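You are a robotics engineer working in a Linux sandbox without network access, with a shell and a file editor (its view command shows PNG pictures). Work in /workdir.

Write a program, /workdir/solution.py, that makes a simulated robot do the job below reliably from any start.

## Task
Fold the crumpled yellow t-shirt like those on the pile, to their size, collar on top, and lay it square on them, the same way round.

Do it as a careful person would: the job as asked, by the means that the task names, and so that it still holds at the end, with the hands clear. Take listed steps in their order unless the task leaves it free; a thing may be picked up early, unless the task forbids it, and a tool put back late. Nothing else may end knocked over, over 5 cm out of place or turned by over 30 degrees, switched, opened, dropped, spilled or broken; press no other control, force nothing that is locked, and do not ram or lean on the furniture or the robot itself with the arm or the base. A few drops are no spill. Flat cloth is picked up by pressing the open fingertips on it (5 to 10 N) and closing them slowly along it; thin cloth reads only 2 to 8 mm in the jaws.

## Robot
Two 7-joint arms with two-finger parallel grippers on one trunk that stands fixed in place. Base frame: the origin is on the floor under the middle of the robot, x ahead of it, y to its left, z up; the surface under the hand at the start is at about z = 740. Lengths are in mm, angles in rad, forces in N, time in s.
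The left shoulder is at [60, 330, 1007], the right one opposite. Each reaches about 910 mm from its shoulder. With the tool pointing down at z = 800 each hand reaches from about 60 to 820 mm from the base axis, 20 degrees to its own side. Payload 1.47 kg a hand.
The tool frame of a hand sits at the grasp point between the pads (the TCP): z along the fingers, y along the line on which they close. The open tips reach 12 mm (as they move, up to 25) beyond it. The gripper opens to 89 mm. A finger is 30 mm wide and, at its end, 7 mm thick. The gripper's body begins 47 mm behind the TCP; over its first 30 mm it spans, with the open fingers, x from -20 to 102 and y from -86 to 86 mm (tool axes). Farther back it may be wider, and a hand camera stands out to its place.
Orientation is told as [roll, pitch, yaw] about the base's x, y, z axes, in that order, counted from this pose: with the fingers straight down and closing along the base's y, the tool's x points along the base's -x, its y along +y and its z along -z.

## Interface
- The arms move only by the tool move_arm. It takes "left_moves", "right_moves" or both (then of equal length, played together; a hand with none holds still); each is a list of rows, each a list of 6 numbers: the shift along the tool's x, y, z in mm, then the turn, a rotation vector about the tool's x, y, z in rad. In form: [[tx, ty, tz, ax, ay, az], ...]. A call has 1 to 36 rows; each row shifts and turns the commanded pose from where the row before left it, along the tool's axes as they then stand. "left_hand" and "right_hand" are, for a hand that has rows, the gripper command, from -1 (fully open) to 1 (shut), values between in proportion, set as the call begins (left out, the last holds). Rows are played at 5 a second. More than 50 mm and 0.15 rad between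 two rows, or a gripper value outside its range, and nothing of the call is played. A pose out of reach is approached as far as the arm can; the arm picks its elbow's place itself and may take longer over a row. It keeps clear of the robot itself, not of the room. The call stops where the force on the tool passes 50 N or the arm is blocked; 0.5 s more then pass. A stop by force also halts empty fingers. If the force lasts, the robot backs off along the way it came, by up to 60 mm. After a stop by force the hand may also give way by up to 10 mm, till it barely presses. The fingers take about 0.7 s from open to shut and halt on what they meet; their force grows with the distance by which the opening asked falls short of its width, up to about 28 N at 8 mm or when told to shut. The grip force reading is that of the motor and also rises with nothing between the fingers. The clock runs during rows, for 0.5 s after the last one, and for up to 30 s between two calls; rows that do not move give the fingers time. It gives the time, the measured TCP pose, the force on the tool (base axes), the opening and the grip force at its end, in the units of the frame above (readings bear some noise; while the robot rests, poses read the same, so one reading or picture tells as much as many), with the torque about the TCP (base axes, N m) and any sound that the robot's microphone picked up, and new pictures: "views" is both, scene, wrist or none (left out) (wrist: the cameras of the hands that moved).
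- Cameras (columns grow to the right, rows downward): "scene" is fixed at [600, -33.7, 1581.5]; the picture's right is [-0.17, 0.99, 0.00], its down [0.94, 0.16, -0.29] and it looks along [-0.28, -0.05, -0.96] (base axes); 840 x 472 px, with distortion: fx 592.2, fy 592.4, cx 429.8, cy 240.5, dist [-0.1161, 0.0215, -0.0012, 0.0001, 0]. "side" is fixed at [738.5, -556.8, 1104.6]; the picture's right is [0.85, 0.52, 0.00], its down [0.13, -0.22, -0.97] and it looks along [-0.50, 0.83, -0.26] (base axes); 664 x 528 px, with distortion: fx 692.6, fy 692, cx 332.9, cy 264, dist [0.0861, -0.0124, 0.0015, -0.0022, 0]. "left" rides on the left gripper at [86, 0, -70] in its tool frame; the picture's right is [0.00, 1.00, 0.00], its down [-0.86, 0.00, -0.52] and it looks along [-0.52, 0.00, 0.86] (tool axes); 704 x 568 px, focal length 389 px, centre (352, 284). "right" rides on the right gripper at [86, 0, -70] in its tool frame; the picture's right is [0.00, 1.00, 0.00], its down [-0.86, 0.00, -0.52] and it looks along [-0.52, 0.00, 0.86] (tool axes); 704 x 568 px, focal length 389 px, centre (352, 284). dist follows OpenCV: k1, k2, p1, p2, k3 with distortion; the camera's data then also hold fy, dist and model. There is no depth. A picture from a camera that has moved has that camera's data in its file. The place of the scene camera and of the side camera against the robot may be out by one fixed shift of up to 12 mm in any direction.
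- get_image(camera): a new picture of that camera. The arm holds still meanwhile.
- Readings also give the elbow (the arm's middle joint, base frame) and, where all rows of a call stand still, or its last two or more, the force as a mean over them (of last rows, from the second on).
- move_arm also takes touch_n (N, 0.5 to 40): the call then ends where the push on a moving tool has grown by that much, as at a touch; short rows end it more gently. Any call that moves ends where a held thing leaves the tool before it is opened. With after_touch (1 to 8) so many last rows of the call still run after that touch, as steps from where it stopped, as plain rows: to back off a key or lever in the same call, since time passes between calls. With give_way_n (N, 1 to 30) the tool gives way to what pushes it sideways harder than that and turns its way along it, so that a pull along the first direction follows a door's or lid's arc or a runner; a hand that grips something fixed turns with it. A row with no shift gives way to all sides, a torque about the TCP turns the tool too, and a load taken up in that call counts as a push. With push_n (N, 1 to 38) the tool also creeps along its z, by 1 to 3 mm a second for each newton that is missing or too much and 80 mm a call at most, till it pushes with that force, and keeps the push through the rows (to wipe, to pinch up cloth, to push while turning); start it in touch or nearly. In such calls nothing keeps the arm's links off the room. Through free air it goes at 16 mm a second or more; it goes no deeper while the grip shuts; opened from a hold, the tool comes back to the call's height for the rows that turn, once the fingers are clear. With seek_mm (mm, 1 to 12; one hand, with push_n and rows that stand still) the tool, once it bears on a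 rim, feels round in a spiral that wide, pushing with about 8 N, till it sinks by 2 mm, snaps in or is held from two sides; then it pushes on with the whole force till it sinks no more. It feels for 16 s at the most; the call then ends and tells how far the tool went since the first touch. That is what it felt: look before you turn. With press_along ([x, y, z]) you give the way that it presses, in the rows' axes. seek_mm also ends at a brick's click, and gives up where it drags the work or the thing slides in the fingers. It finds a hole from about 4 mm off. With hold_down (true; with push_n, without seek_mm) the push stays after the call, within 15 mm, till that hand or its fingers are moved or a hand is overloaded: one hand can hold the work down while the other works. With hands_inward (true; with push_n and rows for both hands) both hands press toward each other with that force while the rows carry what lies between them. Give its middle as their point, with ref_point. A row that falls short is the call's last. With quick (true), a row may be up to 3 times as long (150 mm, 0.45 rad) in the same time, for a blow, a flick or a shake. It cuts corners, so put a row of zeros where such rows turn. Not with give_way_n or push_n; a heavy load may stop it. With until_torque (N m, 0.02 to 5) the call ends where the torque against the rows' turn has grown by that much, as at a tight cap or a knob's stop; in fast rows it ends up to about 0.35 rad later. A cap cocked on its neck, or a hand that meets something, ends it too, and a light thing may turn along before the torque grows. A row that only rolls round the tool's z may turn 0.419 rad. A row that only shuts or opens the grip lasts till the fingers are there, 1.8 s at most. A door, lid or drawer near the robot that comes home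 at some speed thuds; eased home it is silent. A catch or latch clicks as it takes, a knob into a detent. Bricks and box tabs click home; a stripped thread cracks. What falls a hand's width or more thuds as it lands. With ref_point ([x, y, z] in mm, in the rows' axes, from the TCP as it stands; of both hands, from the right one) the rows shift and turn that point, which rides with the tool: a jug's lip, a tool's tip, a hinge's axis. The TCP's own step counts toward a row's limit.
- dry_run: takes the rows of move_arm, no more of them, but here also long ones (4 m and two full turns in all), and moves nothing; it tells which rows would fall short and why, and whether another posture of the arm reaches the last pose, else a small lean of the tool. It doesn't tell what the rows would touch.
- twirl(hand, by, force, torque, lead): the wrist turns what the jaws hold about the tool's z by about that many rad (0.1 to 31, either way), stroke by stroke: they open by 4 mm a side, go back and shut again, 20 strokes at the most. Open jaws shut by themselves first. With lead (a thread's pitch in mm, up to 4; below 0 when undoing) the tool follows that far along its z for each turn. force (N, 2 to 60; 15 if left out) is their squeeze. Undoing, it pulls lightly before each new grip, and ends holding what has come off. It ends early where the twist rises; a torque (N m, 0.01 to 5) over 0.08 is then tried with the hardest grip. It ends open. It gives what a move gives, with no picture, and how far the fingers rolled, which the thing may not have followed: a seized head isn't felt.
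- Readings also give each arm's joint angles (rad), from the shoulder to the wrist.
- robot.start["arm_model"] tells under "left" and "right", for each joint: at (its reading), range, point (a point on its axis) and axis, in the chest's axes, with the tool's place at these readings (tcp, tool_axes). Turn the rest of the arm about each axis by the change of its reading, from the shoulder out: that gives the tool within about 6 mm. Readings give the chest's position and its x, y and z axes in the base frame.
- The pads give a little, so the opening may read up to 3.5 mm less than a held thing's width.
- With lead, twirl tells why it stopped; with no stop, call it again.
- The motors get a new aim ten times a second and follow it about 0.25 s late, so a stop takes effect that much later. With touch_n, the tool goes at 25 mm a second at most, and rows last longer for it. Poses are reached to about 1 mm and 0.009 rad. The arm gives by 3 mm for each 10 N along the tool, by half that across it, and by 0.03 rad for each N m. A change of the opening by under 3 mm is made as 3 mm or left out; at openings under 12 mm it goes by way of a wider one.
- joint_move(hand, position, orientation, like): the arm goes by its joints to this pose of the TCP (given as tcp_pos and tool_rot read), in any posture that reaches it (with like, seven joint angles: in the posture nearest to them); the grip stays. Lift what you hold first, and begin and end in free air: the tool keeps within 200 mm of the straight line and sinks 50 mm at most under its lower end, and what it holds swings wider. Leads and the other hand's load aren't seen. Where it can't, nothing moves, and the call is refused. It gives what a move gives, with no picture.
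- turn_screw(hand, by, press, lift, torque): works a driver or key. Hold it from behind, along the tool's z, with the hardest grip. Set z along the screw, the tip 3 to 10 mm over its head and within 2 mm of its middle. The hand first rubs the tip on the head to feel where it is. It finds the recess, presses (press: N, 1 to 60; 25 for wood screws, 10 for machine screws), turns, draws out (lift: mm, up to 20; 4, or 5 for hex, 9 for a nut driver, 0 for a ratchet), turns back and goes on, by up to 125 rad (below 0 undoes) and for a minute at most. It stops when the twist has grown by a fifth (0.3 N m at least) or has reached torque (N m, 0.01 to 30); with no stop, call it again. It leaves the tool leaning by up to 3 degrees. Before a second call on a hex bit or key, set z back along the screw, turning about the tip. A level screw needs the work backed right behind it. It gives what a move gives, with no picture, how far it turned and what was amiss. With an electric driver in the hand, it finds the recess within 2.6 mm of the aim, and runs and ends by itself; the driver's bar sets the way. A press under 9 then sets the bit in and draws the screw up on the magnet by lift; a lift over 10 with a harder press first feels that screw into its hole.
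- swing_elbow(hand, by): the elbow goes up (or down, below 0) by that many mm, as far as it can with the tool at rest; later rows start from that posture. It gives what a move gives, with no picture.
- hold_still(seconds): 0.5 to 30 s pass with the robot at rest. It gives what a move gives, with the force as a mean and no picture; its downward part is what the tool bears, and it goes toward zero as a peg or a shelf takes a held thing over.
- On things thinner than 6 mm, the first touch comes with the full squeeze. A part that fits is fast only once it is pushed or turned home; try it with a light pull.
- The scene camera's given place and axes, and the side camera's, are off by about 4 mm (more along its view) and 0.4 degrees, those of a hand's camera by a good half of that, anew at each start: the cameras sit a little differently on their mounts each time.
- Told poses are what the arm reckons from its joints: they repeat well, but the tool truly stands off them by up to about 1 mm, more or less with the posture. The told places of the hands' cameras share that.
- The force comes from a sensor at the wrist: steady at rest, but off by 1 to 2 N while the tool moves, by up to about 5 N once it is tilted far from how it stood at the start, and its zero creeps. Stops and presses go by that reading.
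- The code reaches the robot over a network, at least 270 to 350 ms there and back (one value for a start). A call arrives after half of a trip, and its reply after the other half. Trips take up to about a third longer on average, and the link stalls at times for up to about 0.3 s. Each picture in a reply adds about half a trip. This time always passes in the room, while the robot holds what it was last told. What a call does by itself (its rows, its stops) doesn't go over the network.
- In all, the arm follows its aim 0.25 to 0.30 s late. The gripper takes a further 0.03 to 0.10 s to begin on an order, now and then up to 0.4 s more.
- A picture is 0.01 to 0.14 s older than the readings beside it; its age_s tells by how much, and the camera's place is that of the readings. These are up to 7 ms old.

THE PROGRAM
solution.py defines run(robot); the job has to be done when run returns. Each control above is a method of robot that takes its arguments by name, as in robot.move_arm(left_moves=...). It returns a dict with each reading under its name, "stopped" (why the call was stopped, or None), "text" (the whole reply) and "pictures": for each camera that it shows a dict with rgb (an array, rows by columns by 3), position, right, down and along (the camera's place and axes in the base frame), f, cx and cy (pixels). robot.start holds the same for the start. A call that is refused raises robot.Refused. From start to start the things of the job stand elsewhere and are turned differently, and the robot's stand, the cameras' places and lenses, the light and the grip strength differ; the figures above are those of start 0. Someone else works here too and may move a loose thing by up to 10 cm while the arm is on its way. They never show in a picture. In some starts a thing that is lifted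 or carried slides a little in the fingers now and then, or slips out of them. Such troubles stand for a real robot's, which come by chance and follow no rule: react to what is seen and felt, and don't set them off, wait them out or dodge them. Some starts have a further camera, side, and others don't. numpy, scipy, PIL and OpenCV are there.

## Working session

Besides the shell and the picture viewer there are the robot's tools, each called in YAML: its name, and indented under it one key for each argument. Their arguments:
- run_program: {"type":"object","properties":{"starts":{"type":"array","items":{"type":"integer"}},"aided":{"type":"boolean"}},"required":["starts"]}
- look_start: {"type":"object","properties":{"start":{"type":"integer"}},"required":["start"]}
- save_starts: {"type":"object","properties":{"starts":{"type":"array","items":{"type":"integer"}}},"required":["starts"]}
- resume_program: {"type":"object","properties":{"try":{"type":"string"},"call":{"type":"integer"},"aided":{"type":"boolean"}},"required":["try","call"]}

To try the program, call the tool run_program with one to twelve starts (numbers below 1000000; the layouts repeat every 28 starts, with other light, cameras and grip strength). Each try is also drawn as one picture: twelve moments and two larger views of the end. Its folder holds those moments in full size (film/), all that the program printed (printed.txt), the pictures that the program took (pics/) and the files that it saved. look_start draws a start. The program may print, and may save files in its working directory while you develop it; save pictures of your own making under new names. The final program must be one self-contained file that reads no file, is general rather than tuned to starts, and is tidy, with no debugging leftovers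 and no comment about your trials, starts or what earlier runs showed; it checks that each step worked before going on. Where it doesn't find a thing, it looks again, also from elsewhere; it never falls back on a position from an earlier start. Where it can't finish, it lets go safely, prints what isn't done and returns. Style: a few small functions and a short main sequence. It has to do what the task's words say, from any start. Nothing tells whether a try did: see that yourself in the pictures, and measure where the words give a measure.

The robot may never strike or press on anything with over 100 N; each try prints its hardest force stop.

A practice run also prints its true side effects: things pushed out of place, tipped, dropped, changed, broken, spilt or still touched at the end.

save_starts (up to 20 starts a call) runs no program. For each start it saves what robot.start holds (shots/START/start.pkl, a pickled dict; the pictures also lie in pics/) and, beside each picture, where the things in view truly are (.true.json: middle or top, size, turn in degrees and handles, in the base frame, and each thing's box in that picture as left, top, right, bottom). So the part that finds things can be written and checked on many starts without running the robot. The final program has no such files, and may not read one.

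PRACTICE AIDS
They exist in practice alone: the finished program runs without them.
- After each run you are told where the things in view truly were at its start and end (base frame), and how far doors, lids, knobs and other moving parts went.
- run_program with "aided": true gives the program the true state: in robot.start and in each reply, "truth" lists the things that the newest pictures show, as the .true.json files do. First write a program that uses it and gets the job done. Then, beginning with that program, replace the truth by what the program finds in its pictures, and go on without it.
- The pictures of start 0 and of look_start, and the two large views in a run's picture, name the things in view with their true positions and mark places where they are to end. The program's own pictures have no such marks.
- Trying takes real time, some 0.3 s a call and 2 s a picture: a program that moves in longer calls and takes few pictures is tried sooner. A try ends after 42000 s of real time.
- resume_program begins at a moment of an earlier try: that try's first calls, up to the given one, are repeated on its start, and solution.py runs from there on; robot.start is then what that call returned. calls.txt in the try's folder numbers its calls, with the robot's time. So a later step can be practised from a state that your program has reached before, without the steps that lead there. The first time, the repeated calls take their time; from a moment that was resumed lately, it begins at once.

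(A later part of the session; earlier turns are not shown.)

```bash
cd /workdir; for d in runs/007_start*; do echo == $d; grep -B1 '^      !' $d/log.txt | grep -v '^--' | sed 's/ F\[[^]]*\]//g' | cut -c1-330; done | head -120
```

```text
== runs/007_start0
[8] lift t=33.4 real=30 | l [825, 250, 1208] [0.65, 0.9, -0.06] o39.5 J[0.4, 0.871, -0.414, 0.407, -0.33, 1.264, 0.908] | r [578, 56, 946] [0.68, 0.01, -0.06] o40.3 J[0.953, 0.674, -0.469, 1.148, 0.234, 1.36, -0.147]
      ! left hand out of reach, approached as far as the arm can: row 4 (row 4: the arm is stretched; short by 4.0 mm and 0.035 rad)
[9] lay t=34.8 real=32 | l [823, 251, 1207] [0.66, 0.89, -0.06] o39.5 J[0.396, 0.871, -0.415, 0.4, -0.319, 1.276, 0.911] | r [588, 30, 965] [0.75, 0.02, -0.09] o40.3 J[0.935, 0.623, -0.475, 1.182, 0.192, 1.36, -0.246]
      ! left hand out of reach, approached as far as the arm can: row 1 (row 1: the arm is stretched; short by 6.0 mm and 0.087 rad)
== runs/007_start1
[8] lift t=33.8 real=27 | l [815, 316, 1207] [0.72, 0.81, -0.08] o39.6 J[0.393, 0.922, -1.023, 0.38, 0.342, 1.335, 0.747] | r [591, 108, 970] [0.76, 0.09, -0.09] o40.5 J[0.71, 0.74, 0.024, 0.929, -0.108, 1.375, -0.023]
      ! left hand out of reach, approached as far as the arm can: row 5 (row 5: the arm is stretched; short by 5.0 mm and 0.052 rad)
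[9] lay t=35.0 real=29 | l [814, 317, 1206] [0.73, 0.8, -0.08] o39.6 J[0.398, 0.915, -1.016, 0.393, 0.339, 1.339, 0.754] | r [601, 78, 990] [0.84, 0.09, -0.12] o40.5 J[0.668, 0.67, 0.028, 0.991, -0.122, 1.37, -0.133]
      ! left hand out of reach, approached as far as the arm can: row 1 (row 1: the arm is stretched; short by 7.0 mm and 0.087 rad)
[13] to pinch t=44.8 real=37 | l [478, 142, 1174] [-1.6, 0.28, 0.0] o40.5 J[1.944, -0.522, -1.192, 1.499, -0.272, 1.644, -0.89]
      ! left hand out of reach, approached as far as the arm can: row 2 (row 2: the arm would meet the other arm; short by 39.0 mm and 0.052 rad)
[14] lift t=46.4 real=39 | l [469, 141, 1245] [-1.6, 0.27, -0.0] o40.5 J[2.21, -0.428, -1.389, 1.136, -0.236, 1.881, -0.894] | r [594, 77, 1064] [0.79, 0.19, -0.14] o40.5 J[0.682, 0.569, 0.024, 0.974, -0.133, 1.4, -0.094]
      ! right hand out of reach, approached as far as the arm can: row 3 (row 3: the arm would meet the other arm; short by 10.0 mm and 0.07 rad)
[15] lay t=48.8 real=41 | l [451, 151, 1246] [-1.6, 0.25, 0.0] o40.5 J[2.047, -0.419, -1.243, 1.206, -0.23, 1.885, -0.89] | r [579, 66, 1074] [0.67, 0.18, -0.13] o40.5 J[0.162, 0.716, 1.075, 0.979, -0.806, 1.602, 0.293]
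      ! right hand out of reach, approached as far as the arm can: row 2 (row 2: the arm would meet the other arm; short by 18.0 mm and 0.105 rad)
[16] lay t=50.8 real=44 | l [459, 148, 1235] [-1.6, 0.25, 0.0] o40.5 J[2.059, -0.424, -1.264, 1.236, -0.234, 1.852, -0.895] | r [572, 83, 1044] [0.67, 0.18, -0.13] o40.5 J[0.159, 0.724, 1.065, 1.065, -0.806, 1.529, 0.344]
      ! left hand out of reach, approached as far as the arm can: row 1 (row 1: the arm would meet the other arm; short by 20.0 mm and 0.0 rad)
== runs/007_start11
[8] lift t=32.3 real=28 | l [825, 249, 1210] [0.64, 0.91, -0.06] o39.6 J[0.438, 0.859, -0.536, 0.449, -0.227, 1.232, 0.885] | r [578, 56, 947] [0.68, 0.02, -0.06] o40.5 J[1.119, 0.749, -0.777, 1.143, 0.45, 1.4, -0.251]
      ! left hand out of reach, approached as far as the arm can: row 4 (row 4: the arm is stretched; short by 4.0 mm and 0.052 rad)
[9] lay t=33.6 real=30 | l [823, 250, 1209] [0.66, 0.9, -0.06] o39.6 J[0.44, 0.869, -0.565, 0.435, -0.194, 1.248, 0.885] | r [588, 30, 966] [0.75, 0.02, -0.08] o40.5 J[1.108, 0.703, -0.791, 1.169, 0.41, 1.403, -0.354]
      ! left hand out of reach, approached as far as the arm can: row 1 (row 1: the arm is stretched; short by 6.0 mm and 0.087 rad)
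== runs/007_start12
[7] to pinch t=29.1 real=25 | r [515, 141, 931] [0.63, 0.02, 0.0] o40.4 J[0.77, 0.67, 0.054, 1.131, -0.033, 1.325, 0.185]
      ! right hand out of reach, approached as far as the arm can: row 10 (row 10: the arm would meet the other arm; short by 16.0 mm and 0.052 rad)
[8] lift t=32.4 real=28 | l [762, 302, 1204] [0.92, 0.64, -0.15] o40.0 J[-2.709, -0.871, 2.044, 0.37, 0.438, 1.567, 0.916] | r [599, 41, 1084] [1.03, 0.1, -0.21] o40.4 J[0.642, 0.553, 0.045, 0.929, -0.187, 1.496, -0.363]
      ! left hand out of reach, approached as far as the arm can: row 8 (row 8: the arm is stretched; short by 6.0 mm and 0.087 rad)
[9] lay t=33.6 real=29 | l [760, 303, 1204] [0.93, 0.63, -0.15] o40.0 J[-2.681, -0.85, 2.063, 0.424, 0.405, 1.55, 0.92] | r [611, 13, 1097] [1.1, 0.1, -0.23] o40.4 J[0.593, 0.506, 0.047, 0.974, -0.185, 1.471, -0.473]
      ! left hand out of reach, approached as far as the arm can: row 1 (row 1: the arm is stretched; short by 6.0 mm and 0.07 rad)
[13] to pinch t=44.5 real=38 | l [562, 90, 1029] [-1.51, 0.23, 0.08] o40.0 J[-0.761, 0.267, 1.272, 1.735, -0.11, 1.134, -1.005]
      ! left hand out of reach, approached as far as the arm can: row 7 (row 7: the arm would meet the other arm; short by 30.0 mm and 0.035 rad) / stopped in row 7 (right hand): the force on the tool passed its limit at 64 N (the readings are from after the stop) (hand on the other arm); the commanded pose is now the measured o
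== runs/007_start16
[8] lift t=31.6 real=27 | l [848, 272, 1209] [0.67, 0.97, -0.09] o39.6 J[0.382, 0.909, -0.513, 0.41, -0.276, 1.161, 0.935] | r [603, 71, 947] [0.7, 0.02, -0.07] o39.6 J[0.906, 0.829, -0.506, 0.897, 0.304, 1.456, -0.18]
      ! left hand out of reach, approached as far as the arm can: row 4 (row 4: the arm is stretched; short by 5.0 mm and 0.052 rad)
[9] lay t=33.4 real=28 | l [846, 274, 1207] [0.68, 0.96, -0.1] o40.0 J[0.414, 0.888, -0.588, 0.464, -0.215, 1.143, 0.939] | r [614, 46, 966] [0.77, 0.02, -0.1] o39.6 J[0.895, 0.78, -0.517, 0.934, 0.26, 1.452, -0.278]
      ! left hand out of reach, approached as far as the arm can: row 1 (row 1: the arm is stretched; short by 6.0 mm and 0.087 rad)
[23] up t=76.5 real=66 | l [335, 217, 865] [-1.57, 0.0, 0.64] o30.0 J[1.445, -1.597, -0.969, 3.163, -1.606, 1.515, -0.096] | r [320, -195, 883] [1.57, 0.0, -0.65] o30.0 J[0.981, -1.122, -0.307, 3.161, -1.049, 0.855, -0.15]
      ! left hand out of reach, approached as far as the arm can: row 1 (row 1: joint 4 at its end (1 is at the shoulder); short by 24.0 mm and 0.017 rad)
== runs/007_start17
[8] lift t=31.7 real=28 | l [769, 258, 1208] [0.83, 0.73, -0.11] o39.6 J[0.469, 0.799, -0.616, 0.442, -0.096, 1.473, 0.991] | r [572, 30, 989] [0.87, 0.04, -0.13] o40.3 J[1.264, 0.651, -0.932, 1.267, 0.412, 1.375, -0.469]
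      ! left hand out of reach, approached as far as the arm can: row 6 (row 6: the arm is stretched; short by 3.0 mm and 0.052 rad)
[9] lay t=33.5 real=30 | l [768, 259, 1204] [0.85, 0.72, -0.12] o39.6 J[0.478, 0.787, -0.618, 0.469, -0.096, 1.468, 1.005] | r [585, 1, 1010] [0.94, 0.04, -0.16] o40.3 J[1.251, 0.599, -0.944, 1.293, 0.363, 1.36, -0.572]
      ! left hand out of reach, approached as far as the arm can: row 1 (row 1: the arm is stretched; short by 5.0 mm and 0.087 rad)
[13] to pinch t=43.8 real=38 | l [470, 98, 1192] [-1.62, 0.31, -0.0] o40.3 J[1.293, -0.049, -0.913, 1.408, 0.253, 1.66, -1.204]
      ! left hand out of reach, approached as far as the arm can: row 1 (row 1: the arm would meet the other arm; short by 17.0 mm and 0.035 rad)
[14] lift t=48.2 real=42 | l [421, 94, 1263] [-1.6, 0.23, -0.0] o40.3 J[1.447, 0.0, -1.018, 1.119, 0.232, 1.925, -1.084] | r [525, -11, 1116] [1.06, 0.03, -0.13] o40.3 J[-0.187, 0.627, 1.421, 1.164, -0.768, 1.777, -0.065]
      ! right hand out of reach, approached as far as the arm can: row 4 (row 4: the arm would meet the other arm; short by 22.0 mm and 0.035 rad)
== runs/007_start19
[8] lift t=31.2 real=26 | l [826, 250, 1208] [0.65, 0.9, -0.06] o40.4 J[0.424, 0.85, -0.471, 0.459, -0.286, 1.227, 0.904] | r [578, 56, 946] [0.68, 0.01, -0.06] o40.0 J[1.031, 0.7, -0.609, 1.152, 0.33, 1.372, -0.199]
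      ! left hand out of reach, approached as far as the arm can: row 4 (row 4: the arm is stretched; short by 4.0 mm and 0.052 rad)
[9] lay t=32.4 real=28 | l [824, 251, 1207] [0.66, 0.89, -0.06] o40.4 J[0.391, 0.908, -0.468, 0.34, -0.26, 1.292, 0.894] | r [588, 30, 966] [0.75, 0.02, -0.08] o40.0 J[1.016, 0.653, -0.621, 1.175, 0.293, 1.381, -0.295]
      ! left hand out of reach, approached as far as the arm can: row 1 (row 1: the arm is stretched; short by 6.0 mm and 0.087 rad)
== runs/007_start2
[8] lift t=31.5 real=28 | l [844, 320, 1209] [0.68, 0.92, -0.08] o40.4 J[0.325, 0.981, -0.932, 0.297, 0.241, 1.23, 0.768] | r [614, 105, 966] [0.77, 0.14, -0.1] o40.0 J[0.833, 0.778, -0.271, 0.909, 0.108, 1.325, -0.145]
      ! left hand out of reach, approached as far as the arm can: row 5 (row 5: the arm is stretched; short by 8.0 mm and 0.087 rad)
[9] lay t=33.5 real=29 | l [842, 322, 1209] [0.69, 0.91, -0.08] o40.4 J[0.316, 0.983, -0.93, 0.284, 0.244, 1.246, 0.78] | r [625, 79, 985] [0.84, 0.14, -0.13] o40.0 J[0.81, 0.723, -0.272, 0.956, 0.082, 1.318, -0.243]
      ! left hand out of reach, approached as far as the arm can: row 1 (row 1: the arm is stretched; short by 6.0 mm and 0.087 rad)
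[24] look fold1 t=76.7 real=65 | l [412, 272, 1170] [4.71, 0.28, 0.1] o88.8 J[-0.962, 0.201, 1.159, 1.26, -3.063, -1.653, 1.747] | r [412, -129, 1175] [1.57, 0.28, -0.09] o88.8 J[1.114, -0.436, -0.52, 1.799, -0.038, 1.491, -0.976]
      ! left hand out of reach, approached as far as the arm can: row 6 (row 6: joint 5, 6 at its end (1 is at the shoulder); short by 4.0 mm and 0.017 rad)
[25] to pinch t=78.3 real=66 | l [412, 272, 1166] [4.66, 0.28, 0.1] o26.0 J[-0.949, 0.22, 1.162, 1.26, -3.075, -1.656, 1.702] | r [414, -130, 1171] [1.57, 0.28, -0.09] o25.6 J[1.11, -0.438, -0.524, 1.813, -0.04, 1.478, -0.983]
      ! left hand out of reach, approached as far as the arm can: row 1 (row 1: joint 5, 6 at its end (1 is at the shoulder); short by 2.0 mm and 0.052 rad)
[31] look fold2 t=97.3 real=82 | l [417, 260, 1133] [-2.26, 0.18, 0.15] o88.8 J[-0.548, 0.215, 0.74, 1.295, -3.056, -1.651, 1.056] | r [443, -124, 1143] [1.58, 0.29, 0.14] o88.8 J[1.145, -0.131, -0.775, 1.599, 0.23, 1.656, -1.164]
      ! left hand out of reach, approached as far as the arm can: row 17 (row 17: joint 5, 6 at its end (1 is at the shoulder); short by 10.0 mm and 0.07 rad)
[32] to pinch t=102.3 real=86 | l [348, 78, 926] [-0.03, 0.35, 0.0] o36.4 J[-1.014, -1.007, 1.201, 2.185, -2.169, -1.171, 2.948] | r [523, 73, 917] [-0.0, -0.0, -0.01] o36.0 J[1.145, 0.597, -0.597, 1.391, 0.333, 1.262, 0.527]
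      ! left hand out of reach, approached as far as the arm can: row 21 (row 21: the arm would meet the other arm; short by 4.0 mm and 0.035 rad)
[34] carry t=110.8 real=93 | l [606, -119, 1077] [-1.2, 0.68, 0.43] o36.4 J[-2.267, -0.974, 1.932, 0.483, -1.916, -1.194, 2.182] | r [652, -260, 1077] [-1.18, 0.09, 0.2] o36.0 J[0.937, 0.365, -1.021, 1.431, 0.316, 1.3, 1.115]
      ! left hand out of reach, approached as far as the arm can: row 19 (row 19: the arm is stretched; short by 5.0 mm and 0.017 rad)
[35] lay on t=112.2 real=94 | l [607, -121, 1076] [-1.2, 0.68, 0.43] o36.4 J[-2.272, -0.979, 1.932, 0.475, -1.904, -1.192, 2.175] | r [657, -280, 1073] [-1.22, 0.08, 0.18] o36.0 J[0.864, 0.403, -1.011, 1.389, 0.354, 1.337, 1.101]
      ! left hand out of reach, approached as far as the arm can: row 1 (row 1: the arm is stretched; short by 18.0 mm and 0.052 rad)
[37] up t=114.9 real=97 | l [583, -99, 1129] [-1.2, 0.68, 0.43] o36.4 J[-2.246, -0.904, 1.801, 0.489, -1.833, -1.306, 2.169] | r [649, -279, 1147] [-1.22, 0.08, 0.18] o36.0 J[0.754, 0.435, -0.986, 1.108, 0.377, 1.573, 1.117]
      ! left hand out of reach, approached as far as the arm can: row 2 (row 2: the arm is stretched; short by 9.0 mm and 0.0 rad)
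== runs/007_start24
[8] lift t=31.2 real=26 | l [770, 257, 1206] [0.83, 0.72, -0.12] o40.0 J[0.49, 0.819, -0.731, 0.436, 0.012, 1.471, 0.974] | r [571, 30, 989] [0.87, 0.03, -0.13] o40.5 J[0.759, 0.482, -0.134, 1.285, -0.059, 1.318, -0.222]
      ! left hand out of reach, approached as far as the arm can: row 6 (row 6: the arm is stretched; short by 3.0 mm and 0.052 rad)
[9] lay t=32.5 real=28 | l [768, 258, 1205] [0.85, 0.71, -0.12] o40.0 J[0.478, 0.827, -0.73, 0.414, 0.023, 1.492, 0.976] | r [585, 1, 1010] [0.94, 0.04, -0.15] o40.5 J[0.719, 0.436, -0.14, 1.297, -0.073, 1.325, -0.332]
      ! left hand out of reach, approached as far as the arm can: row 1 (row 1: the arm is stretched; short by 6.0 mm and 0.087 rad)
[13] to pinch t=42.8 real=36 | l [472, 97, 1189] [-1.62, 0.3, 0.0] o40.5 J[1.58, -0.084, -1.155, 1.421, 0.206, 1.639, -1.176]
      ! left hand out of reach, approached as far as the arm can: row 1 (row 1: the arm would meet the other arm; short by 16.0 mm and 0.035 rad)
[14] lift t=45.9 real=39 | l [446, 95, 1260] [-1.61, 0.27, 0.0] o40.5 J[1.475, 0.169, -1.316, 1.056, 0.468, 1.962, -1.25] | r [554, -5, 1098] [1.0, 0.04, -0.14] o40.5 J[-0.082, 0.684, 1.325, 1.079, -0.822, 1.765, -0.04]
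      ! right hand out of reach, approached as far as the arm can: row 3 (row 3: the arm would meet the other arm; short by 12.0 mm and 0.017 rad)
[21] fold down t=68.8 real=58 | l [347, 219, 848] [-1.57, -0.0, 0.65] o39.5 J[0.81, -0.904, -0.508, 3.159, -1.412, 0.609, -0.065] | r [338, -198, 847] [1.57, 0.0, -0.65] o40.5 J[-2.239, 0.85, 2.702, 3.135, -1.37, 0.639, 0.038]
      ! left hand out of reach, approached as far as the arm can: row 15 (row 15: joint 4 at its end (1 is at the shoulder); short by 9.0 mm and 0.0 rad)
[23] sweep t=71.5 real=61 | l [347, 219, 848] [-1.57, -0.0, 0.65] o25.5 J[0.808, -0.906, -0.51, 3.161, -1.41, 0.609, -0.068] | r [338, -199, 847] [1.57, -0.01, -0.65] o26.5 J[-2.236, 0.857, 2.702, 3.136, -1.363, 0.642, 0.035]
      ! left hand out of reach, approached as far as the arm can: row 1 (row 1: joint 4 at its end (1 is at the shoulder); short by 21.0 mm and 0.0 rad) / right hand out of reach, approached as far as the arm can: row 1 (row 1: the arm would meet the robot's body; short by 17.0 mm and 0.0 rad)
== runs/007_start5
[8] lift t=32.4 real=29 | l [816, 316, 1208] [0.72, 0.82, -0.08] o40.0 J[0.271, 0.806, -0.257, 0.452, -0.38, 1.304, 0.892] | r [590, 108, 969] [0.76, 0.1, -0.09] o40.4 J[0.888, 0.756, -0.319, 0.934, 0.136, 1.374, -0.124]
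      ! left hand out of reach, approached as far as the arm can: row 5 (row 5: the arm is stretched; short by 5.0 mm and 0.052 rad)
[9] lay t=33.6 real=30 | l [814, 316, 1206] [0.73, 0.81, -0.08] o40.0 J[0.258, 0.85, -0.253, 0.37, -0.37, 1.347, 0.887] | r [601, 79, 991] [0.84, 0.1, -0.12] o40.4 J[0.867, 0.688, -0.325, 0.99, 0.106, 1.368, -0.234]
      ! left hand out of reach, approached as far as the arm can: row 1 (row 1: the arm is stretched; short by 7.0 mm and 0.087 rad)
[13] to pinch t=43.3 real=38 | l [478, 143, 1175] [-1.59, 0.29, -0.0] o39.6 J[0.424, -0.077, -0.161, 1.501, 0.269, 1.642, -1.292]
      ! left hand out of reach, approached as far as the arm can: row 2 (row 2: the arm would meet the other arm; short by 41.0 mm and 0.035 rad)
[14] lift t=44.8 real=40 | l [468, 142, 1246] [-1.58, 0.28, -0.0] o39.6 J[0.412, 0.033, -0.164, 1.147, 0.291, 1.883, -1.234] | r [592, 77, 1067] [0.77, 0.19, -0.14] o40.4 J[0.892, 0.581, -0.339, 0.974, 0.075, 1.403, -0.162]
      ! right hand out of reach, approached as far as the arm can: row 3 (row 3: the arm would meet the other arm; short by 7.0 mm and 0.035 rad)
[15] lay t=48.0 real=42 | l [449, 153, 1248] [-1.58, 0.25, -0.0] o39.6 J[0.421, -0.028, -0.154, 1.203, 0.248, 1.895, -1.229] | r [572, 62, 1078] [0.62, 0.17, -0.13] o40.4 J[0.091, 0.932, 1.564, 0.953, -1.229, 1.826, 0.445]
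      ! right hand out of reach, approached as far as the arm can: row 2 (row 2: the arm would meet the other arm; short by 14.0 mm and 0.07 rad)
[16] lay t=49.0 real=43 | l [449, 153, 1248] [-1.58, 0.25, 0.0] o39.6 J[0.421, -0.03, -0.154, 1.203, 0.248, 1.895, -1.227] | r [572, 63, 1078] [0.62, 0.17, -0.13] o40.4 J[0.094, 0.93, 1.56, 0.951, -1.225, 1.824, 0.443]
      ! left hand out of reach, approached as far as the arm can: row 1 (row 1: the arm would meet the other arm; short by 13.0 mm and 0.0 rad) / right hand out of reach, approached as far as the arm can: row 1 (row 1: the arm would meet the other arm; short by 13.0 mm and 0.0 rad) / stopped in row 1 (left hand): the arm was blo
== runs/007_start6
[9] lift t=39.8 real=34 | l [845, 321, 1207] [0.68, 0.92, -0.08] o40.5 J[0.103, 0.902, 0.49, 0.367, -1.114, 1.304, 0.977] | r [614, 105, 966] [0.77, 0.13, -0.1] o40.0 J[0.824, 0.785, -0.253, 0.895, 0.094, 1.333, -0.136]
      ! left hand out of reach, approached as far as the arm can: row 5 (row 5: the arm is stretched; short by 7.0 mm and 0.087 rad)
[10] lay t=41.3 real=35 | l [842, 320, 1207] [0.69, 0.92, -0.08] o40.5 J[0.141, 0.942, 0.433, 0.279, -1.065, 1.325, 0.953] | r [625, 78, 985] [0.84, 0.13, -0.14] o40.0 J[0.801, 0.728, -0.258, 0.946, 0.068, 1.326, -0.237]
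      ! left hand out of reach, approached as far as the arm can: row 1 (row 1: the arm is stretched; short by 6.0 mm and 0.087 rad)
== runs/007_start8
[8] lift t=33.5 real=28 | l [824, 249, 1210] [0.65, 0.91, -0.06] o40.0 J[0.456, 0.867, -0.607, 0.449, -0.166, 1.234, 0.878] | r [578, 55, 946] [0.68, 0.01, -0.06] o40.5 J[1.157, 0.784, -0.864, 1.134, 0.518, 1.426, -0.284]
      ! left hand out of reach, approached as far as the arm can: row 4 (row 4: the arm is stretched; short by 4.0 mm and 0.035 rad)
[9] lay t=35.4 real=29 | l [822, 250, 1210] [0.66, 0.89, -0.07] o40.0 J[0.44, 0.881, -0.602, 0.408, -0.15, 1.265, 0.881] | r [587, 30, 964] [0.75, 0.01, -0.08] o40.5 J[1.143, 0.742, -0.873, 1.155, 0.473, 1.431, -0.379]
      ! left hand out of reach, approached as far as the arm can: row 1 (row 1: the arm is stretched; short by 5.0 mm and 0.087 rad)
[12] look diag t=44.5 real=37 | l [476, 88, 1214] [-1.47, 0.36, -0.01] o88.8 J[0.913, -0.04, -0.553, 1.374, 0.309, 1.639, -1.058]
      ! left hand out of reach, approached as far as the arm can: row 22 (row 22: the arm would meet the other arm; short by 17.0 mm and 0.105 rad)
[13] to pinch t=46.0 real=39 | l [481, 85, 1202] [-1.46, 0.35, -0.01] o40.5 J[0.913, -0.031, -0.546, 1.398, 0.298, 1.609, -1.054]
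      ! left hand out of reach, approached as far as the arm can: row 1 (row 1: the arm would meet the other arm; short by 27.0 mm and 0.035 rad)
[14] lift t=48.8 real=41 | l [441, 77, 1271] [-1.48, 0.29, -0.0] o40.5 J[0.911, 0.063, -0.529, 1.051, 0.304, 1.894, -0.977] | r [532, 11, 1076] [0.34, 0.04, -0.08] o40.5 J[1.281, 0.576, -1.014, 1.114, 0.405, 1.653, 0.054]
      ! right hand out of reach, approached as far as the arm can: row 6 (row 6: the arm would meet the other arm; short by 6.0 mm and 0.035 rad)
[15] lay t=51.9 real=44 | l [431, 82, 1270] [-1.48, 0.27, -0.01] o40.5 J[-0.852, 0.127, 1.456, 1.087, 0.094, 1.874, -0.852] | r [532, 11, 1075] [0.34, 0.04, -0.08] o40.5 J[1.281, 0.576, -1.012, 1.115, 0.405, 1.651, 0.054]
      ! right hand out of reach, approached as far as the arm can: row 1 (row 1: the arm would meet the other arm; short by 22.0 mm and 0.105 rad)
[21] fold down t=68.5 real=58 | l [338, 197, 847] [-1.57, 0.0, 0.65] o26.0 J[-2.232, 0.852, 2.702, 3.135, -1.372, 0.641, 0.047] | r [338, -220, 847] [1.57, 0.0, -0.65] o26.0 J[0.902, -0.962, -0.6, 3.163, -1.447, 0.696, -0.054]
      ! right hand out of reach, approached as far as the arm can: row 15 (row 15: joint 4 at its end (1 is at the shoulder); short by 8.0 mm and 0.0 rad)
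[23] sweep t=70.6 real=60 | l [335, 198, 847] [-1.57, -0.0, 0.65] o26.0 J[-2.229, 0.876, 2.71, 3.147, -1.353, 0.654, 0.037] | r [343, -217, 847] [1.56, 0.01, -0.65] o26.0 J[1.005, -1.026, -0.695, 3.161, -1.494, 0.805, -0.04]
      ! left hand out of reach, approached as far as the arm can: row 1 (row 1: the arm would meet the robot's body; short by 13.0 mm and 0.0 rad) / right hand out of reach, approached as far as the arm can: row 1 (row 1: joint 4 at its end (1 is at the shoulder); short by 19.0 mm and 0.0 rad)
```

```bash
cd /workdir; ls dev runs | head -100; wc -l dev/*.py
```

```text
dev:
e1.py
e2.py
e3.py
e4.py
e5.py
geo.py
lib0.py
lib1.py
lib2.py
mk.sh
mont.py
show.py
tv.py
vis.py
vis2.py
zoom.py

runs:
003_start0
004_start0
004_start1
004_start12
004_start5
005_start0
005_start1
005_start12
005_start4
005_start5
005_start8
006_start0
006_start1
006_start10
006_start11
006_start2
006_start3
006_start4
006_start5
006_start6
006_start7
006_start8
006_start9
007_start0
007_start1
007_start11
007_start12
007_start16
007_start17
007_start19
007_start2
007_start24
007_start5
007_start6
007_start8
   12 dev/e1.py
   32 dev/e2.py
   54 dev/e3.py
  137 dev/e4.py
  142 dev/e5.py
   27 dev/geo.py
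   65 dev/lib0.py
  111 dev/lib1.py
  128 dev/lib2.py
   16 dev/mont.py
   38 dev/show.py
   10 dev/tv.py
   60 dev/vis.py
   93 dev/vis2.py
   20 dev/zoom.py
  945 total
```

```bash
cd /workdir; cat dev/lib2.py
```

```text
import time, pickle, json, os, re
import numpy as np, cv2
from scipy import ndimage, optimize
from scipy.spatial.transform import Rotation as Rot

HANDS = ("left", "right")
SIDE = {"left": 1, "right": -1}
FLIP = np.diag([1.0, -1.0, -1.0])
TABLE = 740.0
TIP = 25.0
PI = np.pi
LOG = open('log.txt', 'a')
def log(*a): print(*a, file=LOG, flush=True)
START = int((re.findall(r'start(\d+)', os.getcwd()) or [0])[0])
GHOST = False

def U(a): return np.array([np.cos(a), np.sin(a)])
def ang(v): return float(np.arctan2(v[1], v[0]))
def UP(z): return np.array([0, 0, z, 0, 0, 0.0])
def near_to(a, ref, period=2 * PI): return a + period * np.round((ref - a) / period)
def radial(h, p): return ang([p[0] - 60, p[1] - 330 * SIDE[h]])

def frame(pose):
    """pose = tip x,y,z, heading, lean, roll -> TCP, R"""
    x, y, z, head, lean, roll = pose
    R = Rot.from_euler("ZXY", [head, roll, -lean]).as_matrix() @ FLIP
    return np.array([x, y, z]) - TIP * R[:, 2], R

def angles(R):
    head, roll, pitch = Rot.from_matrix(R @ FLIP).as_euler("ZXY")
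    return head, -pitch, roll

def P(x, y, z, head=0.0, lean=0.0, roll=0.0):
    return np.array([x, y, z, head, lean, roll], float)

def slack(h, pose):
    p, R = frame(pose); z = R[:, 2]
    d = p - 247 * z - np.array([60, 330 * SIDE[h], 1007.0])
    a = d @ z; r = np.linalg.norm(d - a * z)
    return 649 - np.hypot(a, r - 76)

def fit(h, pose, margin=20, axes=(4, 5)):
    pose = pose.copy()
    for _ in range(70):
        now = slack(h, pose)
        if now >= margin: break
        g = np.array([slack(h, pose + 0.01 * np.eye(6)[i]) - now if i in axes else 0 for i in range(6)])
        if np.linalg.norm(g) < 0.15: break
        pose += 0.025 * g / np.linalg.norm(g)
    return pose

def grip_value(mm): return float(np.clip(1 - 2 * mm / 89, -1, 1))

class Bot:
    def __init__(s, robot):
        s.r = robot; s.last = dict(robot.start); s.t0 = time.time(); s.n = 0; s.k = 0
        s.pose = {}; s.truth = {}
        s.take(robot.start)
        for h in HANDS: s.sync(h)
    def take(s, rep):
        for t in rep.get('truth') or []: s.truth[t['name'].replace('folded ', '').split()[0]] = t
    def sync(s, h):
        R = Rot.from_euler("xyz", s.last[h + "_tool_rot"]).as_matrix() @ np.diag([-1.0, 1.0, -1.0])
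        p = np.array(s.last[h + "_tcp_pos"]) + TIP * R[:, 2]
        head, lean, roll = angles(R)
        s.pose[h] = P(*p, near_to(head, radial(h, p) + SIDE[h] * s.last[h + "_joint angles"][6]), lean, roll)
    def note(s, rep, what="", hands=HANDS):
        s.last.update(rep); s.n += 1; L = s.last; s.take(rep)
        log(f"[{s.n}] {what} t={L['t']} real={time.time()-s.t0:.0f}",
            *[f"| {h[0]} {np.round(s.pose[h][:3]).astype(int).tolist()} {np.round(s.pose[h][3:],2).tolist()} F{L[h+'_ft_force']} o{L[h+'_opening']}" + (f" J{L[h+'_joint angles']}" if GHOST else '') for h in hands])
        extra = [l for l in rep.get('text', '').split('\n') if not l.startswith(('left_', 'right_', 't:', 'chest')) and 'joints allow' not in l and 'so far' not in l]
        if extra: log('      !', ' / '.join(extra)[:400])
        y = s.truth.get('yellow')
        if y and not GHOST: log('      truth', np.array(y['own_corners']).astype(int).tolist(), 'neck', np.array(y['neck']).astype(int).tolist(), 'top', y['top_z'], 'open', y['lies_open'])
        return rep
    def go(s, left=None, right=None, step=48, turn=0.14, grip=None, rest=0, what="", **kw):
        goals = {h: np.atleast_2d(g) for h, g in (("left", left), ("right", right)) if g is not None}
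        paths = {h: [s.pose[h]] for h in goals}
        N = len(next(iter(goals.values())))
        steps = np.broadcast_to(step, N)
        for i in range(N):
            n = 1
            for h in goals:
                d = goals[h][i] - paths[h][-1]; ang = np.linalg.norm(d[3:]) * (1.25 if np.count_nonzero(np.abs(d[3:]) > 0.02) > 1 else 1)
                n = max(n, int(np.ceil((np.linalg.norm(d[:3]) + TIP * np.linalg.norm(d[4:])) / steps[i])), int(np.ceil(ang / turn)))
            for h in goals: paths[h] += list(np.linspace(paths[h][-1], goals[h][i], n + 1)[1:])
        for h in goals: paths[h] += [paths[h][-1]] * rest
        N = len(next(iter(paths.values()))) - 1; views = kw.pop('views', None)
        for a in range(0, N, 36):
            args = {}
            for h in goals:
                fr = [frame(q + UP(95 * GHOST * (q[2] < 900))) for q in paths[h][a:a + 37]] if False else [frame(q) for q in paths[h][a:a + 37]]
                args[h + "_moves"] = [[*map(float, R.T @ (q - p)), *map(float, Rot.from_matrix(R.T @ Q).as_rotvec())] for (p, R), (q, Q) in zip(fr, fr[1:])]
                g = grip.get(h) if isinstance(grip, dict) else grip
                if g is not None: args[h + "_hand"] = grip_value(g)
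                s.pose[h] = paths[h][min(a + 36, N)].copy()
            if views and a + 36 >= N: args['views'] = views
            rep = s.r.move_arm(**args, **kw); s.last.update(rep)
            for h in goals:
                if rep["stopped"] or 'push_n' in kw or np.linalg.norm(frame(s.pose[h])[0] - rep[h + "_tcp_pos"]) > 6: s.sync(h)
            s.note(rep, what, goals)
            if rep["stopped"]: break
        return rep
    def still(s, hands, n=2, **kw):
        return s.go(**{h: s.pose[h] for h in hands}, rest=n - 1, **kw)
    def save(s, rep, name):
        s.k += 1
        pics = {c: dict(p, rgb=cv2.imencode('.jpg', p['rgb'], [1, 97])[1]) for c, p in rep['pictures'].items()}
        pickle.dump(dict(pictures=pics, truth=s.truth, call=s.n, pose=s.pose), open(f'v{s.k:02d}_{name}.pkl', 'wb'))
    def snap(s, name, camera='side'):
        if not GHOST and camera in s.r.start['pictures']: s.n += 1; s.save(s.r.get_image(camera=camera), name)

def view_pose(h, target, apart=150):
    """camera looks at the work area from its own side"""
    s = SIDE[h]
    aim = np.array([target[0], target[1] + s * apart, 740.0]); home = np.array([400, s * 250, 1200])
    for k in np.arange(0, 1, 0.04):
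        cam = (1 - k) * (aim + [0, 0, 590]) + k * home
        turn = Rot.align_vectors([aim - cam], [[0, 0, -1]])[0].as_matrix()
        R = turn @ frame(P(0, 0, 0, -s * np.pi / 2, 0.33))[1]
        pose = P(*(cam - R @ [86, 0, -70 - TIP]), *angles(R))
        if slack(h, pose) > 25: break
    return pose

def look(b, c, name, hands=HANDS, apart=150):
    rep = b.go(**{h: view_pose(h, c, apart) for h in hands}, grip=89, views=None if GHOST else 'wrist', what='look ' + name)
    if not GHOST: b.save(rep, name)
    return rep
```

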